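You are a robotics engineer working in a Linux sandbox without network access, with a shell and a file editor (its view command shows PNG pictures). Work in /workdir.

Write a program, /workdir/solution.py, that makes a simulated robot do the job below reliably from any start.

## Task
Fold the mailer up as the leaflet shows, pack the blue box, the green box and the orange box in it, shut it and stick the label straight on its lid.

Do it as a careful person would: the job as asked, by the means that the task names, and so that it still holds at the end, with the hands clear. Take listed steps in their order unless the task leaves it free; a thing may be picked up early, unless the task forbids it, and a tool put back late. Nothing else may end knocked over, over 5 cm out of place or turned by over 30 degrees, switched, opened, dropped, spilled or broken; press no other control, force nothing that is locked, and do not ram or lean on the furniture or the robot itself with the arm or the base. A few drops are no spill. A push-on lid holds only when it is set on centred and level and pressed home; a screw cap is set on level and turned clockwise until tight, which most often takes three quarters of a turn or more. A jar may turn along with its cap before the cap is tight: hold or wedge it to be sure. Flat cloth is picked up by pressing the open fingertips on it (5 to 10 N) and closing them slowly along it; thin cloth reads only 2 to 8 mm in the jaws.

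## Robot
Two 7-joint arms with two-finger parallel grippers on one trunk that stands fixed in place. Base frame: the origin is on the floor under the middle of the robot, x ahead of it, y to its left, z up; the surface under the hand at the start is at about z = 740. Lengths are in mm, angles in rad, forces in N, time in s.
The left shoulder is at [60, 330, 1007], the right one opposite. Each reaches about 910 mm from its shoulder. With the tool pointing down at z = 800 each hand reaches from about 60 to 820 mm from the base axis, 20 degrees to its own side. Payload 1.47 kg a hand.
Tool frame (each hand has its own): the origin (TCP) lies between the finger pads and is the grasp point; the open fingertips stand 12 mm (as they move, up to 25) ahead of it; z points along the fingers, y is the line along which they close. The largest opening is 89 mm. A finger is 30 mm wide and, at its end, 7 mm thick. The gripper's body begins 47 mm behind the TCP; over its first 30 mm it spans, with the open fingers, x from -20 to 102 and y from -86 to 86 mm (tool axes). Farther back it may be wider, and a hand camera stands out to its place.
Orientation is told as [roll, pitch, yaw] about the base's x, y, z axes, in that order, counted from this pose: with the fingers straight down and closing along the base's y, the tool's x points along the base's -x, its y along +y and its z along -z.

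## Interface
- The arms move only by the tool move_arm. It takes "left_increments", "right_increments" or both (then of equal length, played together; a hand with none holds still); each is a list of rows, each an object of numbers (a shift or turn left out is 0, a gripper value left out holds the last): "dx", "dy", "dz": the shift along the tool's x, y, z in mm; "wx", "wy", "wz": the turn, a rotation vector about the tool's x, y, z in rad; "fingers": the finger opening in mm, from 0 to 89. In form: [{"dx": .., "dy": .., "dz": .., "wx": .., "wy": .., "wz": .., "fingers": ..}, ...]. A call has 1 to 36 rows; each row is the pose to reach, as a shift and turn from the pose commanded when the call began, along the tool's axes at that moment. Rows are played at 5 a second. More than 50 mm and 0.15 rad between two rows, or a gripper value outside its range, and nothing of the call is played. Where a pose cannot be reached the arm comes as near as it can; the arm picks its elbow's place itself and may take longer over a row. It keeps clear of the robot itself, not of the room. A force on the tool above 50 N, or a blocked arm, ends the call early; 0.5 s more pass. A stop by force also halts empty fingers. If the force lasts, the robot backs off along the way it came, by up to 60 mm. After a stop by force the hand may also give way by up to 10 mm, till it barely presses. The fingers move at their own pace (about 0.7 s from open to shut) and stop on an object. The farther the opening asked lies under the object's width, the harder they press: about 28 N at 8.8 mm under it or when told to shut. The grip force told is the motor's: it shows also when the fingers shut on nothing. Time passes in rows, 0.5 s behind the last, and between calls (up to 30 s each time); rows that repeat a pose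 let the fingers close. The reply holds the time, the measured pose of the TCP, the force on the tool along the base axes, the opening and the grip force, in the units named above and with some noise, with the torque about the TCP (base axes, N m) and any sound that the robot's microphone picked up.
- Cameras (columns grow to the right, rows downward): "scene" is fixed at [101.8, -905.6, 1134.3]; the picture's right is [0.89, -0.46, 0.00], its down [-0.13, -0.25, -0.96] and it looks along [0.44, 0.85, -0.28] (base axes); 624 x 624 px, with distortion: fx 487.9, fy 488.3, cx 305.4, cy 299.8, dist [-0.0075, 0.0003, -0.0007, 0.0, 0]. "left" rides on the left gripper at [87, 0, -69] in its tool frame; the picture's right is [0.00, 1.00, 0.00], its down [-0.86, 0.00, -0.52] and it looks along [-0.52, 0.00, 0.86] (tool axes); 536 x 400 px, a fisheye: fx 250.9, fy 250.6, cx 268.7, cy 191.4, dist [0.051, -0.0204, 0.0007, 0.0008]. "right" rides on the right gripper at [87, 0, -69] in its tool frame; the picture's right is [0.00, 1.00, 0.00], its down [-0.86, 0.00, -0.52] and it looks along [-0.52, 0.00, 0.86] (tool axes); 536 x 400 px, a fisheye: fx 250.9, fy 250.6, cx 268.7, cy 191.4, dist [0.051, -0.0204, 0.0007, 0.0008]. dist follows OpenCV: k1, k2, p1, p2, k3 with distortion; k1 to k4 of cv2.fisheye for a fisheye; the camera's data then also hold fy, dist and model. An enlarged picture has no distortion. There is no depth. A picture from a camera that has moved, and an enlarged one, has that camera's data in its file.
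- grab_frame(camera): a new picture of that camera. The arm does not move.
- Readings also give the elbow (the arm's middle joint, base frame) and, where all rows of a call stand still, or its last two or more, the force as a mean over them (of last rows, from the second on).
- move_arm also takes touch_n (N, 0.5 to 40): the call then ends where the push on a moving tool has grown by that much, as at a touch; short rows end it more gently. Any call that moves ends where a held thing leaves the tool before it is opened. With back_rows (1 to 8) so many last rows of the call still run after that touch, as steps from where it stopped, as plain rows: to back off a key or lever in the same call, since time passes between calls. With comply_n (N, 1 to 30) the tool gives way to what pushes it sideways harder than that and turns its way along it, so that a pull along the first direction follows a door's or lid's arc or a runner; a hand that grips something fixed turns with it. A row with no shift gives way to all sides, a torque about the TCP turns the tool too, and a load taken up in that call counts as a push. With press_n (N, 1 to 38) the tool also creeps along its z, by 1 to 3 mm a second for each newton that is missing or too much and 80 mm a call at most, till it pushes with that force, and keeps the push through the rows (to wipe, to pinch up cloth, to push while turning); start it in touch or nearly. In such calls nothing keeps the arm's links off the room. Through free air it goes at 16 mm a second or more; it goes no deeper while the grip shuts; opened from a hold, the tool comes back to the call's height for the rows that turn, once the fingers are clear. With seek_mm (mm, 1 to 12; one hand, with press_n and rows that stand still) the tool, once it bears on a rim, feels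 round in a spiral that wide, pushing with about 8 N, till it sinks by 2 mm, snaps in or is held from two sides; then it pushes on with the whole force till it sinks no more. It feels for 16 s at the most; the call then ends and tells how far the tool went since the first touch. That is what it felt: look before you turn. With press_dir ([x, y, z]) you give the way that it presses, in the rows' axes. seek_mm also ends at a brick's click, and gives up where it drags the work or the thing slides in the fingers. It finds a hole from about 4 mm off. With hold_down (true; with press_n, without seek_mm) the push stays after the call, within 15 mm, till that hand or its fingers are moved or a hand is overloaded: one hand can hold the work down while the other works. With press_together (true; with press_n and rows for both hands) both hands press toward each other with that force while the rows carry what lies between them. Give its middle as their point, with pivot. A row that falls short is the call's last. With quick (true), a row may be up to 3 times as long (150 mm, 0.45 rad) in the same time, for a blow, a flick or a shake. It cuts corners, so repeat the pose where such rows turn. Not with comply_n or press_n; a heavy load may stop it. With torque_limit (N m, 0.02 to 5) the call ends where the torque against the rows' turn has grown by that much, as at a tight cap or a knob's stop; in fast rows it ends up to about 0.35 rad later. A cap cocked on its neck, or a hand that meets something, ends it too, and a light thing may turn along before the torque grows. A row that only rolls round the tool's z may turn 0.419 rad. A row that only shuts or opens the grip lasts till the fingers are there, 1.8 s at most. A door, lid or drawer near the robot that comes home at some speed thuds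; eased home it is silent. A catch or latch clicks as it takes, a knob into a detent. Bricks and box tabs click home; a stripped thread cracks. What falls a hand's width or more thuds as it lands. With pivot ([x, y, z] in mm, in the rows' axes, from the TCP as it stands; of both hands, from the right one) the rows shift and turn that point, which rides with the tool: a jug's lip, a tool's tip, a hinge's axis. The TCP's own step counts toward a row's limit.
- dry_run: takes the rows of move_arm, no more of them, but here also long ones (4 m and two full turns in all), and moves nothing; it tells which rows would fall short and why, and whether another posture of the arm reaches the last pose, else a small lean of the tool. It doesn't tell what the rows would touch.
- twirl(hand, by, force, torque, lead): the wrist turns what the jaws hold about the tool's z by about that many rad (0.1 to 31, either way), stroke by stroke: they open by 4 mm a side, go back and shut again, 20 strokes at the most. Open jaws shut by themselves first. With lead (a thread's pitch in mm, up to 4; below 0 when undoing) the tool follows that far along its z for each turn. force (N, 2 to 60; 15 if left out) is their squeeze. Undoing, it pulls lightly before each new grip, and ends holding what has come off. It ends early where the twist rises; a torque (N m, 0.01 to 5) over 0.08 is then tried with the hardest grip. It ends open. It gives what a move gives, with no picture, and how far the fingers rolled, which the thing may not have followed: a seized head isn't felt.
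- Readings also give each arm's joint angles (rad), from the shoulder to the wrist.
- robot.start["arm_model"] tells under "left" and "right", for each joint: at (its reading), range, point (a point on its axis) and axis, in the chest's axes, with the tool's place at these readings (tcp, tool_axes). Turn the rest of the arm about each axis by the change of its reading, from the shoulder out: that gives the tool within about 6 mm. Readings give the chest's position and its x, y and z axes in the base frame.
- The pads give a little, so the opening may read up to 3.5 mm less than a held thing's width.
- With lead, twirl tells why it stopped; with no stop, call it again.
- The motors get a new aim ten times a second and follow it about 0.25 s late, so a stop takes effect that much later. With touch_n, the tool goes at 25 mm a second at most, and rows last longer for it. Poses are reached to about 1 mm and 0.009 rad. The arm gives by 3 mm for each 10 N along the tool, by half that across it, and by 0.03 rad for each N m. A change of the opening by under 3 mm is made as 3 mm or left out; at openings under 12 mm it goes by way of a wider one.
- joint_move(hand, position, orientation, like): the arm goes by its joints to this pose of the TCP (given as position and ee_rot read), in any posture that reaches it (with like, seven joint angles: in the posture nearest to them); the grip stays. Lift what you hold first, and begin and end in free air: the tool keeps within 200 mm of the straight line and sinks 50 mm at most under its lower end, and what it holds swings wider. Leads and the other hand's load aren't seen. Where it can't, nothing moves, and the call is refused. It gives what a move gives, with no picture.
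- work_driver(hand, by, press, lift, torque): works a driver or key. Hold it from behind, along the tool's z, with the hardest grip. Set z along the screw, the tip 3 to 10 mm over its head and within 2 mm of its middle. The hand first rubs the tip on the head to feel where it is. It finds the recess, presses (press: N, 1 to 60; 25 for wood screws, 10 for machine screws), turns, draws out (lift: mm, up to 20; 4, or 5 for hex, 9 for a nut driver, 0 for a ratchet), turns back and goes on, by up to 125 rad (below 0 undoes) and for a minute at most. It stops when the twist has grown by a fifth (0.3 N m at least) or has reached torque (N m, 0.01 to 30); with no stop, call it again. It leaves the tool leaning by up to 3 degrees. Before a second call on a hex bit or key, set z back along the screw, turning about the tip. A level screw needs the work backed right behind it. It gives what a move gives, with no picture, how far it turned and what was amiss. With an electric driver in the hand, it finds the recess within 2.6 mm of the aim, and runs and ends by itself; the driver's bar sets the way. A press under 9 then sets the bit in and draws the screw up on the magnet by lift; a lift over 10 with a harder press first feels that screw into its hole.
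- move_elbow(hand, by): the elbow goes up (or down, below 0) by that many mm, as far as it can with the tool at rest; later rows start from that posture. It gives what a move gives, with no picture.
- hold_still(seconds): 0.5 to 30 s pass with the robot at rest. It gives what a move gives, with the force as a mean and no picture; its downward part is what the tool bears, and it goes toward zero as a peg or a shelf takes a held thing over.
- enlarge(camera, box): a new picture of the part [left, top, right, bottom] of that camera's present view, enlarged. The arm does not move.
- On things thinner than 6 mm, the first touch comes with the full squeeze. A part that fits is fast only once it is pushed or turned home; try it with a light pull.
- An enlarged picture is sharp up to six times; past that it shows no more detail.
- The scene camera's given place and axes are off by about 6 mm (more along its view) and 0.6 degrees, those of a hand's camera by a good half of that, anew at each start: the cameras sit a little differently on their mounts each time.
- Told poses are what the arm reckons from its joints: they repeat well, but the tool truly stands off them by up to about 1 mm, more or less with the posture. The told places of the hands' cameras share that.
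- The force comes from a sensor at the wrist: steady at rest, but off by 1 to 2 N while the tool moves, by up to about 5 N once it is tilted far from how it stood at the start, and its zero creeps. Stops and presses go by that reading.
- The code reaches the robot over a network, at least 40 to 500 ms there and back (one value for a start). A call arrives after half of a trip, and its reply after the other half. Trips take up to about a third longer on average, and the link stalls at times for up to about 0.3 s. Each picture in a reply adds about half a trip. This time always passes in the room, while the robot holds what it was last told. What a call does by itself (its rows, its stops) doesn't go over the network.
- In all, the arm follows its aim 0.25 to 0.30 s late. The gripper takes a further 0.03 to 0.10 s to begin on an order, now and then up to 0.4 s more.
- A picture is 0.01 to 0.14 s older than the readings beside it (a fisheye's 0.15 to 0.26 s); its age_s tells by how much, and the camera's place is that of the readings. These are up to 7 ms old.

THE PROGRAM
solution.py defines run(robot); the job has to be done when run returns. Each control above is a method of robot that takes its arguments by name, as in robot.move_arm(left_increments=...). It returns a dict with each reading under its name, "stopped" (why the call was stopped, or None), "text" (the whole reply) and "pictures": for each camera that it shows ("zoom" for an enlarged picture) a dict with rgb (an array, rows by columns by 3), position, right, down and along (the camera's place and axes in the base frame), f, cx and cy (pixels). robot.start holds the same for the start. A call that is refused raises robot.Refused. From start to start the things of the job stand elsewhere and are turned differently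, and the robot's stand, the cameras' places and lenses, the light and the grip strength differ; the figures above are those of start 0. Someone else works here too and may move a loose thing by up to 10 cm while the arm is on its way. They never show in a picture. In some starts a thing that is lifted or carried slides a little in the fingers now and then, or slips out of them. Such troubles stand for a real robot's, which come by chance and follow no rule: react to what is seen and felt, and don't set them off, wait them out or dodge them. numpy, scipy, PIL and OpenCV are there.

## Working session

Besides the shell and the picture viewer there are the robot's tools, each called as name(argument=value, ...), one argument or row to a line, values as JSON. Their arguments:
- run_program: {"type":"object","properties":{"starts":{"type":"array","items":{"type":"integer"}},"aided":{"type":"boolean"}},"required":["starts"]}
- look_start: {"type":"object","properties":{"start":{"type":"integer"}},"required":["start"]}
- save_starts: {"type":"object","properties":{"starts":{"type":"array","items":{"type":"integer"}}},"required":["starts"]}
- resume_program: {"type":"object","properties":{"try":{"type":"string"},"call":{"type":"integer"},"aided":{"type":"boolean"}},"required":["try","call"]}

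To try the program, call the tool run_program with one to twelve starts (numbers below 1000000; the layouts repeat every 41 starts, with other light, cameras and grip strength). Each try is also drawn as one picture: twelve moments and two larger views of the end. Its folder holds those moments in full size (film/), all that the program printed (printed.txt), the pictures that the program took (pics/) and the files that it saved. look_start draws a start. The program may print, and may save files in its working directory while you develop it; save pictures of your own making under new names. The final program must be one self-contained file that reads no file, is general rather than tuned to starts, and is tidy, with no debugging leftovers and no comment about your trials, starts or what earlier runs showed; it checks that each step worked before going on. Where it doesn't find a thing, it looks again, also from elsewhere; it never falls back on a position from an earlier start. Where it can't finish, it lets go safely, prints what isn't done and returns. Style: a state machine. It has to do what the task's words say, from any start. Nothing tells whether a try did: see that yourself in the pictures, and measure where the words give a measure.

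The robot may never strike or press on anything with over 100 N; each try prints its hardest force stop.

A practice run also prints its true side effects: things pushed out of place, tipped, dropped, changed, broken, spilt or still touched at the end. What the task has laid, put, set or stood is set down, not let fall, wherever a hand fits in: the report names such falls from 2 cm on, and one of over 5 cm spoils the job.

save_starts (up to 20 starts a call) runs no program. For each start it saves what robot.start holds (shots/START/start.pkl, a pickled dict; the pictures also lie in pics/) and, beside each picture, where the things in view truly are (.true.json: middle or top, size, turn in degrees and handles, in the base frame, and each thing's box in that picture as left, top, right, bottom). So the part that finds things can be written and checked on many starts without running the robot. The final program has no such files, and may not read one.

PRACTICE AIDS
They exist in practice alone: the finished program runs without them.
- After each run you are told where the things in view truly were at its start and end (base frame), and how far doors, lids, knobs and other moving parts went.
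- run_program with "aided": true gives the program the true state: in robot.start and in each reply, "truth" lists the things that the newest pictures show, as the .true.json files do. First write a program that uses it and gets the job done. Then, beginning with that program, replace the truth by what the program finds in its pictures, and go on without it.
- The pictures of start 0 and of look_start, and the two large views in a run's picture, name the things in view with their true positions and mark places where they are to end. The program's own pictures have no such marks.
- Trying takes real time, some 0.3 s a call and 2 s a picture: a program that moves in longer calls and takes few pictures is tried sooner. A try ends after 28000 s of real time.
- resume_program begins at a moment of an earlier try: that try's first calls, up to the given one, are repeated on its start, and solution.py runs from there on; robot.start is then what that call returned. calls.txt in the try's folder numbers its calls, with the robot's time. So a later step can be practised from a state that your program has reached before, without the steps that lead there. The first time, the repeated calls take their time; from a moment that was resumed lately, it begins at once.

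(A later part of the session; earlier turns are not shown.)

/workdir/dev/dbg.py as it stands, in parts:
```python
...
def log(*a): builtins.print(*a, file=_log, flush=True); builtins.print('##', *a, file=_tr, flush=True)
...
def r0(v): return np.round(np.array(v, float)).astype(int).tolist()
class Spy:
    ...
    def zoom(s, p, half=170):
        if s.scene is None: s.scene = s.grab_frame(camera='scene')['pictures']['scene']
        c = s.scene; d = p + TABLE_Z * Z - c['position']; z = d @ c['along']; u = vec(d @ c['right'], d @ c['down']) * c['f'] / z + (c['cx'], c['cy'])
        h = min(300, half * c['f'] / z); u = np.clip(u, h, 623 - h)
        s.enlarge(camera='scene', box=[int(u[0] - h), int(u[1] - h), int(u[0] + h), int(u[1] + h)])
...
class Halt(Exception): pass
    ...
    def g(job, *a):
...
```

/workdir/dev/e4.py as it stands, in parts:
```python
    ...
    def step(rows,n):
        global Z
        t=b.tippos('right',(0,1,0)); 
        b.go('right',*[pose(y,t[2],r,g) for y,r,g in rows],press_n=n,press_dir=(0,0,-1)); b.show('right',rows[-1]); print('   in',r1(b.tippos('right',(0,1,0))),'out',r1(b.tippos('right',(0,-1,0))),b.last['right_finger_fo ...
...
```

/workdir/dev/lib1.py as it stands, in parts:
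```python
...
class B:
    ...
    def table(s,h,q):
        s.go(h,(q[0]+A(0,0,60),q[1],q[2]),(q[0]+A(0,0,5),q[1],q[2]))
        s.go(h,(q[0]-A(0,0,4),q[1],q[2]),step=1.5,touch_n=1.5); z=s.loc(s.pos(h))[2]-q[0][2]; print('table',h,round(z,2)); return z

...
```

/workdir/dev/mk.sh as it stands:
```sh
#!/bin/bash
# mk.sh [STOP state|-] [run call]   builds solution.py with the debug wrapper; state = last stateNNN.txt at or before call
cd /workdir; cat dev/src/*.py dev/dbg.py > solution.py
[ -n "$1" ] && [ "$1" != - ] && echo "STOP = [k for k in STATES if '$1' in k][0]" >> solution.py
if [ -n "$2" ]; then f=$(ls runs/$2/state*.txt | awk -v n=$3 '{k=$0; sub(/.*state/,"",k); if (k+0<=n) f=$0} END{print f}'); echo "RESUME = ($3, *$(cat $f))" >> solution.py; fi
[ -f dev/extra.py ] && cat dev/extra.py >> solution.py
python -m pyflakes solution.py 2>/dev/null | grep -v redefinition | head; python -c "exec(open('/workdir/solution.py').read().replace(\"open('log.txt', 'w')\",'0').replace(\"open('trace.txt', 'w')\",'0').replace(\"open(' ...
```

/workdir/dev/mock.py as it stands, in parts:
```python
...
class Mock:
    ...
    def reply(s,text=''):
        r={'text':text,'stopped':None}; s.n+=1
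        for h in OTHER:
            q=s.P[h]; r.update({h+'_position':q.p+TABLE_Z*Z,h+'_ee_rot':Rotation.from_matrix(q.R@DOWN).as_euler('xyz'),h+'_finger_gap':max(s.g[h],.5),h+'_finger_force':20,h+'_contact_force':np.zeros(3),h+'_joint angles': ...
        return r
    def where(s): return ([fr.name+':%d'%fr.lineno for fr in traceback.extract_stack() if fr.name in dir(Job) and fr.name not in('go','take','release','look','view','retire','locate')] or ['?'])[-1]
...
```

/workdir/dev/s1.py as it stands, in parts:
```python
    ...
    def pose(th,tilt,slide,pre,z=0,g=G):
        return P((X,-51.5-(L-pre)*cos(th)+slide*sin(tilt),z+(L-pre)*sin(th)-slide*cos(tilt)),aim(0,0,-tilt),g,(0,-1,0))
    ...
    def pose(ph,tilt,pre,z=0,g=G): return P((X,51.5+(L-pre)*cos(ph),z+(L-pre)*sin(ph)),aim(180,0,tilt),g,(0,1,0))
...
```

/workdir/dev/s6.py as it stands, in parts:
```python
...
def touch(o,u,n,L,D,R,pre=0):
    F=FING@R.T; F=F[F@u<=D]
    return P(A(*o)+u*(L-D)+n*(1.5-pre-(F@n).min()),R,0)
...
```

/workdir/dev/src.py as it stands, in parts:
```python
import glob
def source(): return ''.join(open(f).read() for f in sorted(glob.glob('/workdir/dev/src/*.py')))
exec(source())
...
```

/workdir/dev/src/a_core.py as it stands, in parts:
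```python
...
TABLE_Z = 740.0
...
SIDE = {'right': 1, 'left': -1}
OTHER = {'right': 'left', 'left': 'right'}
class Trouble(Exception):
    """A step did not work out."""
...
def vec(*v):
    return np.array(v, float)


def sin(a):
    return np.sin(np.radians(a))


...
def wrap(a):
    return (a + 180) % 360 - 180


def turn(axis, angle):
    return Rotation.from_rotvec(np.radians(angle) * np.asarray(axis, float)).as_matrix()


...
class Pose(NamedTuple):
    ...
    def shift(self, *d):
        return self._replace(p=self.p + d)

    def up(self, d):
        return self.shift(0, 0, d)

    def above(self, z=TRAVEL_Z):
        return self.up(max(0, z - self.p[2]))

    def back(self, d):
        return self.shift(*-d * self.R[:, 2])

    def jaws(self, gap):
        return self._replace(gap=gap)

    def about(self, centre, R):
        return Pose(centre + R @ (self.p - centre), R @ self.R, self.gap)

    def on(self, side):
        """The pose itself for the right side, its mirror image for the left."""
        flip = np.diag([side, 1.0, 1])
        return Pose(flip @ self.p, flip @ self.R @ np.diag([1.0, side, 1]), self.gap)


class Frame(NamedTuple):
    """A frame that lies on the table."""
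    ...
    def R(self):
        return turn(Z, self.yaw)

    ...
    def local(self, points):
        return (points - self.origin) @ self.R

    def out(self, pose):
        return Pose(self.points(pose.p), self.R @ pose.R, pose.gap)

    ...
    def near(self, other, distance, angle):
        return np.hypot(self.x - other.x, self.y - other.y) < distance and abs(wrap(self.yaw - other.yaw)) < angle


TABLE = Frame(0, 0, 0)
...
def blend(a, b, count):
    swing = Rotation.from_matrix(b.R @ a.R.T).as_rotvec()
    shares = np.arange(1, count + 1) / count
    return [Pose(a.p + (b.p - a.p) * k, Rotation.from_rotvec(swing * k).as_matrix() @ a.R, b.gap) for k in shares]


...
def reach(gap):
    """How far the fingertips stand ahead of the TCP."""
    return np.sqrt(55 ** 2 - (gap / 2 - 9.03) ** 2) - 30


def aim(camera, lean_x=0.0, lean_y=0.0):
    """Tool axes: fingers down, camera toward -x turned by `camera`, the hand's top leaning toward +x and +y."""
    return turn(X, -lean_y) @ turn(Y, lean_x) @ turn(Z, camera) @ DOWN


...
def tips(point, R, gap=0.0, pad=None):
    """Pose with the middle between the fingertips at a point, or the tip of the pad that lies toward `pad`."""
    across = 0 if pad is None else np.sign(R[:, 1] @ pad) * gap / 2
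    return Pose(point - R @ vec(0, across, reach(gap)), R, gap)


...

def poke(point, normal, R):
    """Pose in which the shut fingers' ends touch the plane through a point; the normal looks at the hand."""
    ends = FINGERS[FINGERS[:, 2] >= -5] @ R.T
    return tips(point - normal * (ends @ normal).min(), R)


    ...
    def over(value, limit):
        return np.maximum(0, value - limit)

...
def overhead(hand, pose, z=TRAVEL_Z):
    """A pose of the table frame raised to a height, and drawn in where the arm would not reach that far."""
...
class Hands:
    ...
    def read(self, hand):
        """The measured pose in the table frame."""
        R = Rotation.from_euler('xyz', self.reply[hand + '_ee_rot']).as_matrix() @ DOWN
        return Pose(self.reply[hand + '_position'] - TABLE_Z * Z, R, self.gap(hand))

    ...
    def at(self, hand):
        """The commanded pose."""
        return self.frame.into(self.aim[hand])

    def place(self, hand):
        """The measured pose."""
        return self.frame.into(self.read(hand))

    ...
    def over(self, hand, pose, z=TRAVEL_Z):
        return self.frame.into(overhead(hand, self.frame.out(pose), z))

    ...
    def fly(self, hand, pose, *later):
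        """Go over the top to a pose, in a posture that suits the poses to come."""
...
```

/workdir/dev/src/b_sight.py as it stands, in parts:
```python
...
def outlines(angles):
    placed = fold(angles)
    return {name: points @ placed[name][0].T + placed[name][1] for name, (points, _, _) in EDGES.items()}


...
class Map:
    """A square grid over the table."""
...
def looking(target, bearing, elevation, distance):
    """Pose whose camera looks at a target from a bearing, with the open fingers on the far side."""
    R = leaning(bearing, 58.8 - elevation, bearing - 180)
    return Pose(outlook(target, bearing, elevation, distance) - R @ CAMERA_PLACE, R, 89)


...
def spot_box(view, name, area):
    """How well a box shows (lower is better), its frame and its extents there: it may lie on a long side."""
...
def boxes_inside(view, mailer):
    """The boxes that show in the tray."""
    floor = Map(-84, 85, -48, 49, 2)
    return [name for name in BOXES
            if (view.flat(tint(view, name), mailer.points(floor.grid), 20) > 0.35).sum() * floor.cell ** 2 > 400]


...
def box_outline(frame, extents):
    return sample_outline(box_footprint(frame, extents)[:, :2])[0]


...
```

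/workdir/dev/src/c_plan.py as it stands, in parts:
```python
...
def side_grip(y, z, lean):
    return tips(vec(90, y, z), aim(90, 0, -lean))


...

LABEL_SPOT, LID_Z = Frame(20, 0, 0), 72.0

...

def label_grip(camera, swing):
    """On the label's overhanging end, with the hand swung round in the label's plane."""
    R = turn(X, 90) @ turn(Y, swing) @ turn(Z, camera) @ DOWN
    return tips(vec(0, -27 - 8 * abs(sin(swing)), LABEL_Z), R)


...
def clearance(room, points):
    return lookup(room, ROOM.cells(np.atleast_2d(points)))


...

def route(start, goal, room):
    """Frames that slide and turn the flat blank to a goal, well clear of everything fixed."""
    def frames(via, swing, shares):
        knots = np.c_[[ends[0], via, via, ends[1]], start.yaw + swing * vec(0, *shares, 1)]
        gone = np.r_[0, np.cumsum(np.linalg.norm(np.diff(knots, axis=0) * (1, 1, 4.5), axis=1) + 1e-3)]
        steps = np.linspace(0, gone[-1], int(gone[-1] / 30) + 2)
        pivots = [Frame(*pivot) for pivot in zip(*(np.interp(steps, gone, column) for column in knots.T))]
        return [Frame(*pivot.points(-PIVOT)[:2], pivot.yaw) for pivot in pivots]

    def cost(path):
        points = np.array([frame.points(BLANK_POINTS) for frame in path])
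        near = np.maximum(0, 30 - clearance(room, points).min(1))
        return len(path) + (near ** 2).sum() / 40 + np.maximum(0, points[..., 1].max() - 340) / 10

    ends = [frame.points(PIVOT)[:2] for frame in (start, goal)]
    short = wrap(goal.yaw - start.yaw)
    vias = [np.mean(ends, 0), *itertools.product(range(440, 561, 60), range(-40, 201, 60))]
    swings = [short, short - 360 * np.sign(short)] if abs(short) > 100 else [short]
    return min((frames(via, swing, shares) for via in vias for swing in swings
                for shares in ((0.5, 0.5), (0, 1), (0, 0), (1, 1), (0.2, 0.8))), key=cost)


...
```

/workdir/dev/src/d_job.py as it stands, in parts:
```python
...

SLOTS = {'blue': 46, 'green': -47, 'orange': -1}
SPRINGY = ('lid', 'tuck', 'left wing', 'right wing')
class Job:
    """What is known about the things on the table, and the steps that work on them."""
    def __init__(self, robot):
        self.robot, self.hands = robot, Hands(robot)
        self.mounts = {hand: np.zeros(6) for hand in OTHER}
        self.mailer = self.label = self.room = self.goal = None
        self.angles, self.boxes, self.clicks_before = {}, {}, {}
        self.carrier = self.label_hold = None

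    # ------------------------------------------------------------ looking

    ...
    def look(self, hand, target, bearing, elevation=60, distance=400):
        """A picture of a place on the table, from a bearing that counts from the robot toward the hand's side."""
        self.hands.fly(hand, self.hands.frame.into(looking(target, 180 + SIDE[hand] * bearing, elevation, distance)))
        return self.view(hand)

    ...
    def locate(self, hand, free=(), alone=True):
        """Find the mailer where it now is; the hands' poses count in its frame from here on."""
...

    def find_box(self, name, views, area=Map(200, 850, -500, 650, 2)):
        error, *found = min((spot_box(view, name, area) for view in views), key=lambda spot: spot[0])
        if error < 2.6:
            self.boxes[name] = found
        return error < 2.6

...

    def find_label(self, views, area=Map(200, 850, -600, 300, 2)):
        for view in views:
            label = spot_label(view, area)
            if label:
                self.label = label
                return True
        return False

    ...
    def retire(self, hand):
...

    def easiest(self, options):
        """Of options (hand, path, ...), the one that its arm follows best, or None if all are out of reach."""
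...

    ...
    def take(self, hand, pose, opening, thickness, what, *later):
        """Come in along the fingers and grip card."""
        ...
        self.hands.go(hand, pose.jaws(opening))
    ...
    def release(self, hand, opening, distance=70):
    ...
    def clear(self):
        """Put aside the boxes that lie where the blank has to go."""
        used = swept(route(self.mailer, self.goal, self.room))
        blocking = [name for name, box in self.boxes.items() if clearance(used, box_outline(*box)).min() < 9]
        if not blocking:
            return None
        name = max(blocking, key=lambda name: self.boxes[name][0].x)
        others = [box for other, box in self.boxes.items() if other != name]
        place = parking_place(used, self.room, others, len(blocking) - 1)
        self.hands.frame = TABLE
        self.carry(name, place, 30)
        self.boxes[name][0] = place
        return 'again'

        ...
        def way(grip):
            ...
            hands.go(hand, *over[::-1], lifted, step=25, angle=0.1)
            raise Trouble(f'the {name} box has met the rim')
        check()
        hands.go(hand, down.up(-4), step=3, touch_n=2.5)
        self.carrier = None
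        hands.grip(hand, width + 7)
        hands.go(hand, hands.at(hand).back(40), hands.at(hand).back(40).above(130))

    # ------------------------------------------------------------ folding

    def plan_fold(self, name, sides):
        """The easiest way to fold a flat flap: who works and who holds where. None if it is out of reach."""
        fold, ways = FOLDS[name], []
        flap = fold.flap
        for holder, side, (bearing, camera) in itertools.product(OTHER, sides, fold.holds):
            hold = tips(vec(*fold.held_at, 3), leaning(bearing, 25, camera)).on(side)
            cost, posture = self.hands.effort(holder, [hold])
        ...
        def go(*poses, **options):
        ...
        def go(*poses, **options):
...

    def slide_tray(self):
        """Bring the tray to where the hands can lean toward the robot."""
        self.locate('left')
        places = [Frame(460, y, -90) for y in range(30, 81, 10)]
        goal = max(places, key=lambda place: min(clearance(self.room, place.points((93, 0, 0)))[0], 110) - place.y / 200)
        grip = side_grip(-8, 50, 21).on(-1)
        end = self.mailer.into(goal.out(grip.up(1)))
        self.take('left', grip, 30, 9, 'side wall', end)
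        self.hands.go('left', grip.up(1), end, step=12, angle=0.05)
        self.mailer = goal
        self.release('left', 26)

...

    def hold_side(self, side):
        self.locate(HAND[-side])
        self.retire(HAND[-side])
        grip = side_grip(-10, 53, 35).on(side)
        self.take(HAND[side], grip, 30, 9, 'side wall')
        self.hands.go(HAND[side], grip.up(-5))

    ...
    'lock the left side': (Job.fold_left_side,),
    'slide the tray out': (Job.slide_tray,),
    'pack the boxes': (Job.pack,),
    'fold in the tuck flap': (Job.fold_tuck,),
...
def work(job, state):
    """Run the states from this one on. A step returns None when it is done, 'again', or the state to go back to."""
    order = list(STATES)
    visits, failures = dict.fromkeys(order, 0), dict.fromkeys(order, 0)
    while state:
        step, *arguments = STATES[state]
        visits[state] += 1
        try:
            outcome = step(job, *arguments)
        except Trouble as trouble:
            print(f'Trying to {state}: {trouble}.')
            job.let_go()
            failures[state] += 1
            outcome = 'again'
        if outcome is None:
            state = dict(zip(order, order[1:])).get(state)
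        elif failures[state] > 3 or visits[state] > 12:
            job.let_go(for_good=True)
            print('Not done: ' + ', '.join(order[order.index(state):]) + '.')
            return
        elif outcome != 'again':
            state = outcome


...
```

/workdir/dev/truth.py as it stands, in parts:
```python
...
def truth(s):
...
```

View /workdir/dev/o.png

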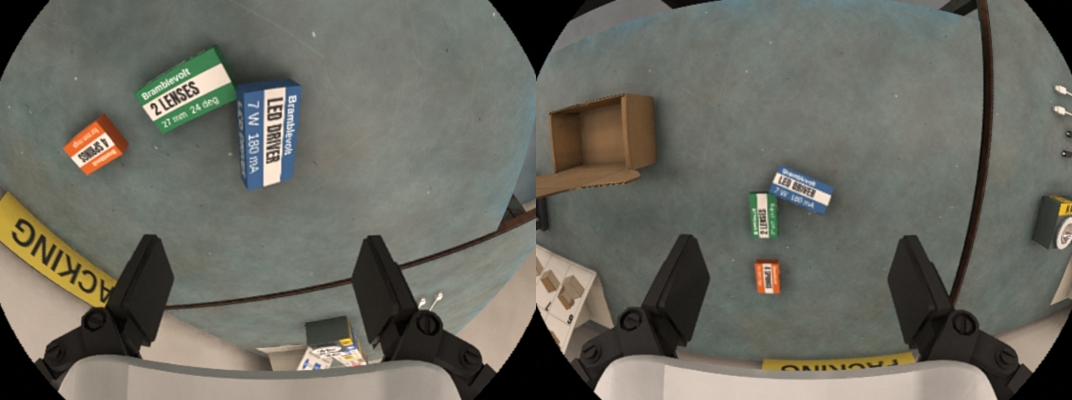

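```bash
cd /workdir; cp -r dev/src dev/src_069
python - <<'E'
import re
def sub(path, old, new):
    s=open(path).read(); assert s.count(old)==1, (path, old[:60], s.count(old)); open(path,'w').write(s.replace(old,new))
def between(path, a, b, new):
    s=open(path).read(); i=s.index(a); j=s.index(b,i); open(path,'w').write(s[:i]+new+s[j:])
A,B,C,D=['dev/src/'+f for f in ('a_core.py','b_sight.py','c_plan.py','d_job.py')]
sub(A,'''def poke(point, normal, R):''','''def in_the_way(points, pose):
    """Whether any of the points lies in the room that the hand takes up at a pose."""
    x, y, z = ((points - pose.p) @ pose.R).T
    behind = reach(pose.gap) - z
    width = pose.gap / 2 + np.interp(behind, (0, 30, 50), (11, 16, 40))
    return ((behind > 0) & (abs(y) < width) & (x < np.where(z < -42, 115, 20)) & (x > np.where(z < -75, -50, -22))).any()


def poke(point, normal, R):''')
between(C,'LABEL_SPOT, LID_Z =','def label_grip','''SQUEEZE, PLAY = 7, 16
LABEL_SPOT, LID_Z = Frame(20, 0, 0), 72.0


def box_grip(extents):
    """Across the box's width, leaning toward the camera so that the hand clears the upright lid."""
    return tips(vec(0, 0, extents[2] - 12), aim(0, -12), extents[1]).jaws(extents[1] - SQUEEZE)


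def box_grips(frame, extents):
    return [frame._replace(yaw=frame.yaw + flip).out(box_grip(extents)) for flip in (0, 180)]


def opened(grip):
    return grip.jaws(min(grip.gap + SQUEEZE + PLAY, 89))


def way_aside(grip, down):
    """A way for a box: the grip, poses in the air, the pose in which it comes down and that in which it is left."""
    return [grip, grip.up(30), down.up(30), down, down]


def way_in(grip, extents, mailer, slot):
    """Over the tray's side, down near its middle, and along its floor to a slot, where the hand leans off the wall."""
    tilt = -18 * np.sign(slot)
    entry = Frame(slot / 4, 2, 90).out(box_grip(extents))
    down = Frame(slot, 2, 90).out(box_grip(extents).about(0 * Z, turn(X, tilt)).up(extents[1] / 2 * abs(sin(tilt))))
    beside = entry.shift(300 * np.sign(mailer.local(grip.p)[0]), 0, 110)
    return [grip, grip.up(30), *map(mailer.out, (beside, entry.up(110), entry, down))]


def stays_clear(way, mailer, angles):
    """Whether the hand can take a box and set off with it without touching the raised parts of the mailer."""
    points = mailer.points(np.vstack(list(outlines(angles).values())))
    poses = [way[0].up(40).jaws(89), opened(way[0]), *blend(way[1], way[2], 12)]
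    return not any(in_the_way(points[points[:, 2] > 10], pose) for pose in poses)


''')
sub(C,'''def route(start, goal, room):''','''def tray_places(room):
    """Where the tray may stand while it is packed; the first place is the best, and the mailer is shut there."""
    def space(place):
        return clearance(room, place.points((93, 0, 0)))[0]

    best = max((Frame(460, y, -90) for y in range(30, 81, 10)), key=lambda place: min(space(place), 110) - place.y / 200)
    others = [Frame(best.x + x, best.y + y, -90) for x in (0, 30, 60) for y in range(-100, 81, 20)]
    return [best] + sorted((place for place in others if space(place) > 20), key=lambda place: np.hypot(*(place.origin - best.origin)[:2]))


def route(start, goal, room):''')
sub(D,"SLOTS = {'blue': 46, 'green': -47, 'orange': -1}","SLOTS = {'blue': 47, 'green': -48, 'orange': 0}")
sub(D,"self.carrier = self.label_hold = None\n\n    # ---","self.carrier = self.fallen = self.label_hold = None\n\n    # ---")
sub(D,'''        self.hands.fly(hand, self.hands.frame.into(looking(target, 180 + SIDE[hand] * bearing, elevation, distance)))''',
'''        target = vec(target[0], -SIDE[hand] * max(-SIDE[hand] * target[1], -70), target[2])
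        self.hands.fly(hand, self.hands.frame.into(looking(target, 180 + SIDE[hand] * bearing, elevation, distance)))''')
between(D,'    def find_box(','    def find_label(','''    def find_box(self, name, views, area=Map(200, 850, -500, 650, 2), tolerance=2.6):
        error, *found = min((spot_box(view, name, area) for view in views), key=lambda spot: spot[0])
        if error < tolerance:
            self.boxes[name] = found
        return error < tolerance

    def refind_box(self, name, view):
        """Update a box, which may lean on something, and its neighbours from a picture of its last place."""
        x, y, _ = self.boxes[name][0]
        area = Map(x - 170, x + 170, y - 170, y + 170, 1.5)
        for other in self.boxes.keys() - {name}:
            self.find_box(other, [view], area)
        return self.find_box(name, [view], area, 4.2)

    def seek_box(self, name):
        """Look for a box round its last place, then all over the table."""
        last = [self.boxes[name][0].origin] if name in self.boxes else []
        for target in (*last, *[vec(x, y, 0) for y in (300, 60, -200) for x in (560, 380)]):
            hand = 'left' if target[1] > -60 else 'right'
            self.retire(OTHER[hand])
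            view = self.look(hand, np.minimum(target, (640, 460, 0)), 0, 75, 380)
            if self.find_box(name, [view]) or (last and self.refind_box(name, view)):
                return
        raise Trouble(f'the {name} box does not show')

''')
between(D,'''        self.hands.frame = TABLE
        self.carry(name, place, 30)''','    # ------------------------------------------------------------ folding','''        self.carry(name, *self.approach(name, lambda grip, extents: way_aside(grip, place.out(box_grip(extents)))))
        return 'again'

    def ways(self, name, way):
        """A box's way from each of its grips. With another box close beside it, it is only drawn away, by its ends."""
        frame, extents = self.boxes[name]
        grips = box_grips(frame, extents)
        for other, box in self.boxes.items():
            if other != name and in_the_way(box_outline(*box) + 12 * Z, opened(grips[0])):
                away = -35 * np.sign(frame.local(box[0].origin)[1]) * frame.R[:, 1]
                ends = box_grips(frame._replace(yaw=frame.yaw + 90), extents[[1, 0, 2]])
                return [way_aside(grip, grip.shift(*away)) for grip in ends]
        return [way(grip, extents) for grip in grips]

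    def approach(self, name, way):
        """Bring the better hand just over a box, looking at it twice on the way down. Gives the hand and its path."""
        def corrected(path):
            if not self.refind_box(name, self.view(hand)):
                self.seek_box(name)
                return None
            return next((other for other in self.ways(name, way) if between(other[0], path[0], 25, 0.4) == 1), None)

        hands = self.hands
        hands.frame = TABLE
        for attempt in range(5):
            paths = self.ways(name, way)
            clear = [path for path in paths if stays_clear(path, self.mailer, self.angles)]
            if attempt and not clear:
                raise Trouble(f'the {name} box lies close to the mailer')
            best = self.easiest(list(itertools.product(OTHER, clear or paths)))
            if not best:
                raise Trouble(f'the {name} box is out of reach')
            hand, path = best
            self.retire(OTHER[hand])
            hands.fly(hand, hands.over(hand, path[0], 135).jaws(89), *path)
            path = corrected(path)
            if path:
                hands.go(hand, path[0].up(40).jaws(89))
                path = corrected(path)
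            if path:
                return hand, path
        raise Trouble(f'the {name} box does not stay in view')

    def carry(self, name, hand, path):
        """Take a box from just above, carry it along a path and set it down by touch."""
        def move(*poses, **options):
            touched = hands.go(hand, *poses, **options)
            if hands.reply[hand + '_finger_force'] < 4:
                self.carrier, self.fallen = None, name
                raise Trouble(f'the {name} box has slipped from the fingers')
            return touched

        hands, (grip, *air, entry, down) = self.hands, path
        width, frame = grip.gap + SQUEEZE, self.boxes[name][0]
        hands.go(hand, *[opened(grip).up(25)] * 2)
        if hands.go(hand, opened(grip), step=5, touch_n=6):
            hands.go(hand, hands.at(hand).up(1))
        if not width - 3.7 < hands.grip(hand, grip.gap) < width + 3:
            raise Trouble(f'the fingers have missed the {name} box')
        self.carrier, self.fallen = hand, None
        move(*air, air[-1], step=35, angle=0.12)
        move(entry.up(7), step=5, touch_n=6)
        height = hands.at(hand).p[2] - entry.p[2]
        if height > 45:
            move(*air[::-1], step=25, angle=0.1)
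            raise Trouble(f'the {name} box has met the rim')
        if down is not entry:
            hands.go(hand, entry.up(height + 2), down.up(height), step=10)
        hands.go(hand, down.up(-4), step=3, touch_n=3.5)
        self.carrier = None
        hands.grip(hand, width + 7)
        swing = down.R @ grip.R.T
        self.boxes[name][0] = Frame(*down.back(-reach(width)).p[:2], frame.yaw + np.degrees(np.arctan2(swing[1, 0], swing[0, 0])))
        hands.go(hand, hands.at(hand).back(40), hands.at(hand).back(40).above(130))

''')
between(D,'    def slide_tray(','    def hold_side(','''    def slide_tray(self, goal):
        grip = side_grip(-8, 50, 21).on(-1)
        end = self.mailer.into(goal.out(grip.up(1)))
        self.take('left', grip, 30, 9, 'side wall', end)
        self.hands.go('left', grip.up(1), end, step=12, angle=0.05)
        self.mailer = goal
        self.release('left', 26)

    def pack(self):
        """Look into the tray and put in the next box that is missing, with the tray where that can be done."""
        def into(tray):
            return lambda grip, extents: way_in(grip, extents, tray, SLOTS[name])

        def suits(place):
            return not name or any(stays_clear(path, place, self.angles) for path in self.ways(name, into(place)))

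        self.locate('left')
        view = self.look('left', self.mailer.points(20 * Z), 10, 80, 380)
        inside = boxes_inside(view, self.mailer)
        if self.fallen in inside:
            self.put_right(self.fallen, view)
            return 'again'
        name = next((name for name in SLOTS if name not in inside), None)
        if name and name == self.fallen:
            self.seek_box(name)
        places = tray_places(self.room)
        goal = next(filter(suits, places), places[0])
        if not self.mailer.near(goal, 15, 6):
            self.slide_tray(goal)
        elif name:
            self.carry(name, *self.approach(name, into(self.mailer)))
        else:
            return None
        return 'again'

    def put_right(self, name, view):
        """Take up a box that has fallen into the tray and set it down in its slot, if the hand fits round it."""
        self.fallen, self.hands.frame = None, TABLE
        if not self.find_box(name, [view], Map(self.mailer.x - 70, self.mailer.x + 70, self.mailer.y - 110, self.mailer.y + 110, 1.5), 4.2):
            raise Trouble(f'the {name} box lies askew in the tray')
        grip = min(box_grips(*self.boxes[name]), key=lambda grip: self.mailer.into(grip).R[1, 0]).up(3)
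        if self.mailer.into(grip).R[1, 0] > -0.8:
            raise Trouble(f'the {name} box lies across the tray')
        *_, entry, down = way_in(grip, self.boxes[name][1], self.mailer, SLOTS[name])
        self.hands.fly('left', opened(grip).up(100), grip, down)
        self.hands.go('left', opened(grip).up(25), step=5, touch_n=6) or self.carry(name, 'left', [grip, grip.up(8), entry.up(11), entry, down])

''')
sub(D,"    'slide the tray out': (Job.slide_tray,),\n","")
sub(D,"failures[state] > 3 or visits[state] > 12","failures[state] > 5 or visits[state] > 20")
E
cat dev/mock.py | head -70
```

```text
"""kinematic dry run of the whole job: python mock.py [-c] starts..."""
import sys, traceback
from src import *
import src as M, g2
from multiprocessing import Pool
CHECK='-c' in sys.argv
class Mock:
    class Refused(Exception): pass
    def __init__(s,n):
        s.start=start(n); s.q={h:np.array(s.start[h+'_joint angles']) for h in OTHER}; s.g={h:89. for h in OTHER}; s.t=0; s.n=0; s.out=[]; s.job=None; s.seen=set()
        s.P={h:s.fk(h) for h in OTHER}
    def mir(s,h,q): return q if h=='right' else Pose(MIRROR@q.p,MIRROR@q.R@MIRROR,q.gap)
    def fk(s,h): p,R,_,_=chain(s.q[h][None]); return s.mir(h,Pose(p[0],R[0],0))
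    def reply(s,text=''):
        r={'text':text,'stopped':None}; s.n+=1
        for h in OTHER:
            q=s.P[h]; r.update({h+'_position':q.p+TABLE_Z*Z,h+'_ee_rot':Rotation.from_matrix(q.R@DOWN).as_euler('xyz'),h+'_finger_gap':max(s.g[h],.5),h+'_finger_force':20,h+'_contact_force':np.zeros(3),h+'_joint angles':s.q[h].tolist()})
        return r
    def where(s): return ([fr.name+':%d'%fr.lineno for fr in traceback.extract_stack() if fr.name in dir(Job) and fr.name not in('go','take','release','look','view','retire','locate')] or ['?'])[-1]
    def say(s,key,*a):
        if key not in s.seen: s.seen.add(key); s.out.append(' '.join(map(str,(*key,*a))))
    def move_arm(s,**o):
        base=dict(s.P); rows={h:o[h+'_increments'] for h in OTHER if h+'_increments' in o}; n=len(next(iter(rows.values()))); assert 1<=n<=36
        for i in range(n):
            for h,v in rows.items():
                r=v[i]; b=base[h]; q=Pose(b.p+b.R@vec(r['dx'],r['dy'],r['dz']),b.R@Rotation.from_rotvec([r['wx'],r['wy'],r['wz']]).as_matrix(),r['fingers'])
                assert between(s.P[h],q,50,0.15)==1
                Q,e=solve(s.q[h][None],s.mir(h,q),5); s.q[h]=Q[0]; s.P[h]=q; s.g[h]=r['fingers']
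                if e[0]>3: s.say((s.where(),h,'short'),round(e[0]),np.round(Q[0],1))
            a,b=balls(s.q['right'][None])[0],balls(s.q['left'][None])[0]@MIRROR; D=np.linalg.norm(a[:,None]-b,axis=-1)-RADII[:,None]-RADII
            if D[:14].min()<10 or D[:,:14].min()<10: s.say((s.where(),'arms'),round(D.min()))
            if CHECK and (i%2 or i==n-1):
                PP={h:s.P[h]._replace(gap=s.g[h]) for h in OTHER}
                if np.linalg.norm(PP['left'].p-PP['right'].p)<330 and g2.apart(*PP.values())<15: s.say((s.where(),'hands'),g2.apart(*PP.values()))
                for h in rows:
                    if PP[h].p[2]<300 and s.job.mailer:
                        for c in g2.chk(s.job.mailer.into(PP[h]),s.job.angles,lim=3):
                            if (c[:2] not in('f+','f-') or '-f' in sys.argv) and not s.where().startswith(('pinch','roll','fold_wing','shut','seat')): s.say((s.where(),h[0],c.split()[0]))
        if '-v' in sys.argv and s.where().startswith('carry'): print(s.where(),list(rows),r1(s.q['left']),flush=True)
        s.t+=n*.2+.7; return s.reply()
    def joint_move(s,hand,position,like,orientation):
        q=Pose(np.array(position)-TABLE_Z*Z,Rotation.from_euler('xyz',orientation).as_matrix()@DOWN,0); Q,e=solve(np.array([like]),s.mir(hand,q),10)
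        if e[0]>2: raise s.Refused()
        s.q[hand]=Q[0]; s.P[hand]=q; s.t+=4; s.jm=getattr(s,'jm',0)+1; return s.reply()
class V: card=np.zeros((4,4)); project=staticmethod(lambda p:p[...,:2])
def one(n):
    t=truth(n); F=lambda k:Frame(*t[k]['centre'][:2],t[k]['yaw']); r=Mock(n); r.start=r.reply(); job=r.job=Job(r); H=job.hands
    def survey(j):
        j.mailer=F('mailer'); j.label=F('label'); j.boxes={b:[F(b+' box'),BOXES[b][0]] for b in BOXES}
        j.room=distances(ROOM.paint([footprint(j.label,-38,38,-38,115)])|(ROOM.grid[...,0]<180)|(ROOM.grid[...,0]>880)|(ROOM.grid[...,1]>560)); j.goal=work_place(j.room)
    def measure(*a,**o): H.frame=job.mailer; return True
    STATES['survey the table']=(survey,); job.view=lambda h:V; job.measure=measure; job.find_box=job.find_label=lambda *a:True; P=[]; M.boxes_inside=lambda *a:(list(P),P.append(list(SLOTS)[min(len(P),2)]))[0]
    def pinch(h,a,b,w): H.grip(h,0); H.clicks+=1; H.reply[h+'_finger_gap']=r.g[h]=a+.1
    job.verify=lambda h,c,*a:job.angles.update(c); job.held_label=lambda g:(job.look('left',H.read('right').p+vec(30,0,-10),110,75,260),r.out.append('%s'%(r1([g.R[0,2],g.R[0,0]]))),g)[2]; STATES.pop('inspect the label',0); job.pinch=pinch; H.press=lambda h,p,f:H.go(h,p); H.feel=lambda h,p:H.go(h,p)*0; H.force=lambda h:vec(0,0,25*(r.where().startswith('seat')))
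    g=H.grip; H.grip=lambda h,x:g(h,x)+(3 if r.where().startswith('carry') else 0)
    if '-v' in sys.argv:
        e=H.effort; H.effort=lambda h,p,*a:(lambda x:(print(r.where(),h,round(x[0],1),r1(x[1]),flush=True) if r.where().startswith('easiest') else 0,x)[1])(e(h,p,*a))
    M.print=lambda *a:r.out.append(' '.join(a)); t0=time.time()
    try: run=M.work(job,'survey the table')
    except Exception: r.out.append(traceback.format_exc()[-700:])
    return '%d t%.0f n%d jm%d cpu%.0f  '%(n,r.t,r.n,r.jm,time.time()-t0)+'; '.join(r.out)
if __name__=='__main__':
    S=[int(a) for a in sys.argv[1:] if a[0]!='-'] or range(40)
    with Pool(2) as p:
        for x in p.imap(one,S): print(x,flush=True)
```

```bash
cd /workdir; cat > dev/ed.py <<'E'
def sub(path, old, new):
    s=open(path).read(); assert s.count(old)==1, (path, old[:60], s.count(old)); open(path,'w').write(s.replace(old,new))
def between(path, a, b, new):
    s=open(path).read(); i=s.index(a); j=s.index(b,i); open(path,'w').write(s[:i]+new+s[j:])
A,B,C,D=['/workdir/dev/src/'+f for f in ('a_core.py','b_sight.py','c_plan.py','d_job.py')]
E
cd dev; python - <<'E'
from ed import *
sub(D,'''        target = vec(target[0], -SIDE[hand] * max(-SIDE[hand] * target[1], -70), target[2])
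        self.hands.fly(hand, self.hands.frame.into(looking(target, 180 + SIDE[hand] * bearing, elevation, distance)))''',
'''        pose = overhead(hand, looking(target, 180 + SIDE[hand] * bearing, elevation, distance), 0)
        self.hands.fly(hand, self.hands.frame.into(pose))''')
sub(D,"SLOTS = {'blue': 47, 'green': -48, 'orange': 0}","SLOTS = {'blue': (0, 47), 'green': (-12, -48), 'orange': (0, 0)}")
sub(C,'''def way_in(grip, extents, mailer, slot):''','''def way_in(grip, extents, mailer, middle, slot):''')
sub(C,"Frame(slot / 4, 2, 90)","Frame(middle, 2, 90)")
sub(C,"SQUEEZE, PLAY = 7, 16","SQUEEZE = 7")
sub(C,'''def opened(grip):
    return grip.jaws(min(grip.gap + SQUEEZE + PLAY, 89))''','''def opened(grip, play=16):
    return grip.jaws(min(grip.gap + SQUEEZE + play, 89))''')
sub(D,"way_in(grip, extents, tray, SLOTS[name])","way_in(grip, extents, tray, *SLOTS[name])")
sub(D,"def carry(self, name, hand, path):","def carry(self, name, hand, path, play=16):")
sub(D,'''        hands.go(hand, *[opened(grip).up(25)] * 2)
        if hands.go(hand, opened(grip), step=5, touch_n=6):''','''        hands.go(hand, *[opened(grip, play).above(hands.at(hand).p[2])] * 2)
        if hands.go(hand, opened(grip, play), step=5, touch_n=6):''')
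between(D,'    def put_right(','    def hold_side(','''    def put_right(self, name, view):
        """Take up a box that has fallen into the tray and set it down in its slot, if the hand fits round it."""
        self.fallen, self.hands.frame = None, TABLE
        x, y, _ = self.mailer
        found = self.find_box(name, [view], Map(x - 70, x + 70, y - 110, y + 110, 1.5), 4.2)
        grips = [grip.up(3) for grip in box_grips(*self.boxes[name]) if self.mailer.into(grip).R[1, 0] < -0.8]
        if not found or not grips:
            raise Trouble(f'the {name} box lies askew in the tray')
        *_, entry, down = way_in(grips[0], self.boxes[name][1], self.mailer, *SLOTS[name])
        self.hands.fly('left', opened(grips[0]).up(85), down)
        self.carry(name, 'left', [grips[0], grips[0].up(8), entry.up(11), entry, down], 10)

''')
s=open('mock.py').read()
s=s.replace("M.boxes_inside=lambda *a:(list(P),P.append(list(SLOTS)[min(len(P),2)]))[0]","M.boxes_inside=lambda *a:[b for b in SLOTS if 'back' in job.angles and abs(job.mailer.local(job.boxes[b][0].origin)[0])<60 and job.mailer.x>440]").replace("+(3 if r.where().startswith('carry')","+(6 if r.where().startswith('carry')")
open('mock.py','w').write(s)
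E
nproc; OMP_NUM_THREADS=1 timeout 570 python mock.py -c 0 1 2 3 4 5 6 7 13 15 18 19 | cut -c1-420
```

```text
2
0 t1009 n429 jm66 cpu43  approach:1393 left short 32 [-1.4 -0.   1.4  1.8  0.   1.1 -3. ]; slide_tray:1640 l box/lid; slide_tray:1640 l box/tf; [-0.9, 0.3]; stick_label:1790 hands 14; stick_label:1791 hands 8; stick_label:1792 hands 7; stick_label:1794 hands 13
1 t1024 n431 jm65 cpu44  approach:1393 left short 9 [-1.  -0.   1.   1.8 -0.   1.1 -3. ]; slide_tray:1640 l box/lid; slide_tray:1640 l box/tf; [-0.9, 0.5]; stick_label:1791 hands 12; stick_label:1792 hands 11
2 t1032 n437 jm72 cpu42  approach:1393 left short 9 [ 0.8 -0.  -0.9  1.8  0.   1.1  3. ]; slide_tray:1640 l box/lid; slide_tray:1640 l box/tf; [0.0, -1.0]
3 t1028 n435 jm68 cpu41  slide_tray:1640 l box/lid; slide_tray:1640 l box/tf; [0.0, 1.0]
4 t1004 n429 jm67 cpu41  approach:1393 left short 23 [ 1.3  0.  -1.3  2.   0.   1.   3. ]; slide_tray:1640 l box/lid; slide_tray:1640 l box/tf; [0.0, -1.0]
5 t1033 n434 jm67 cpu45  slide_tray:1640 l box/lid; slide_tray:1640 l box/tf; [0.0, -1.0]
6 t1027 n436 jm69 cpu41  approach:1393 left short 9 [-0.9 -0.   1.   1.8 -0.   1.1 -3. ]; slide_tray:1640 l box/lid; slide_tray:1640 l box/tf; [0.7, -0.7]
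7 t1017 n431 jm67 cpu42  slide_tray:1640 l box/lid; slide_tray:1640 l box/tf; [0.0, -1.0]
13 t1023 n434 jm68 cpu40  approach:1393 left short 13 [ 1.5  0.1 -1.5  2.   0.1  1.   3. ]; slide_tray:1640 l box/lid; slide_tray:1640 l box/tf; [0.4, -0.9]
15 t979 n416 jm66 cpu37  approach:1393 left short 10 [-1.1 -0.   1.2  1.8 -0.   1.1 -3. ]; slide_tray:1640 l box/lid; slide_tray:1640 l box/tf; [0.0, -1.0]
18 t983 n415 jm64 cpu39  slide_tray:1640 l box/lid; slide_tray:1640 l box/tf; pack:1652 left short 50 [ 0.4  0.7  0.8  1.   2.3 -1.6  1. ]; [0.0, -1.0]
19 t1037 n435 jm67 cpu42  approach:1393 left short 9 [-0.9 -0.   1.   1.8 -0.   1.1 -3. ]; slide_tray:1640 l box/lid; slide_tray:1640 l box/tf; [-0.9, 0.5]; stick_label:1791 hands 12; stick_label:1792 hands 11
```

```bash
cd /workdir/dev; python - <<'E'
from ed import *
sub(D,'''    def slide_tray(self, goal):
        grip''','''    def slide_tray(self, goal=None):
        """Slide the tray by its left wall, at first to where the hands can lean toward the robot."""
        if not goal:
            self.locate('left')
            goal = tray_places(self.room)[0]
        grip''')
sub(D,"    'pack the boxes'","    'slide the tray out': (Job.slide_tray,),\n    'pack the boxes'")
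sub(D,'''            outcome = step(job, *arguments)
''','''            outcome = step(job, *arguments)
            failures[state] = 0
''')
sub(D,"failures[state] > 5 or visits[state] > 20","failures[state] > 4 or visits[state] > 24")
E
cat > extra.py <<'E'
_carry = Job.carry; DROPS = {'blue': ['wall', 'in'], 'green': ['next', 'in'], 'orange': ['in']}
def carry(job, name, hand, path, *a):
    H = job.hands; rng = np.random.default_rng(int(job.label.x * 10))
    if len(path) != 6 or not DROPS[name]:
        r = _carry(job, name, hand, path, *a); log('  carried', name, hand[0], len(path), 'gap', path[0].gap); return r
    kind = DROPS[name].pop(0); go = H.go
    def fake(h, *poses, **o):
        if o.get('step') != 35: return go(h, *poses, **o)
        top = path[3]
        if kind == 'wall': way = [path[1], path[2], top.shift(*job.mailer.R @ vec(rng.uniform(-135, -100), 0, 0))]
        elif kind == 'in': way = [path[1], path[2], top.shift(*job.mailer.R @ vec(rng.uniform(-8, 0), 0, 0))]
        else:
            f, e = job.boxes['orange']; g = min(box_grips(f, job.boxes[name][1]), key=lambda g: between(g, path[0], 1e9, 0.1))
            way = [path[1], g.shift(*f.R[:, 1] * np.sign(f.local(path[0].p)[1]) * rng.uniform(28, 50)).up(30)]
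        go(h, *way, **o); go(h, way[-1].jaws(way[-1].gap + 16), way[-1].jaws(way[-1].gap + 16)); H.go = go; return False
    H.go = fake
    try: _carry(job, name, hand, path, *a)
    finally:
        H.go = go; s = job.robot; s.zoom(job.mailer.points((-100, 40, 30)), 260); t = s.truth.get(name + ' box')
        log('  DROP', name, kind, t and r0([*job.mailer.local(vec(*t['centre']) - TABLE_Z * Z), wrap(t['yaw'] - job.mailer.yaw)]))
Job.carry = carry
E
cd ..; dev/mk.sh; cat dev/odd.sh
```

```text
#!/bin/bash
# odd.sh RUN : only the unusual lines of each log
for d in $(ls -d /workdir/runs/$1_* | sort -V); do echo "== ${d##*/}"; grep -E "^  |PRINT|Traceback|Error|END" $d/log.txt | grep -v "'back':" | cut -c1-${2:-170}; done
```

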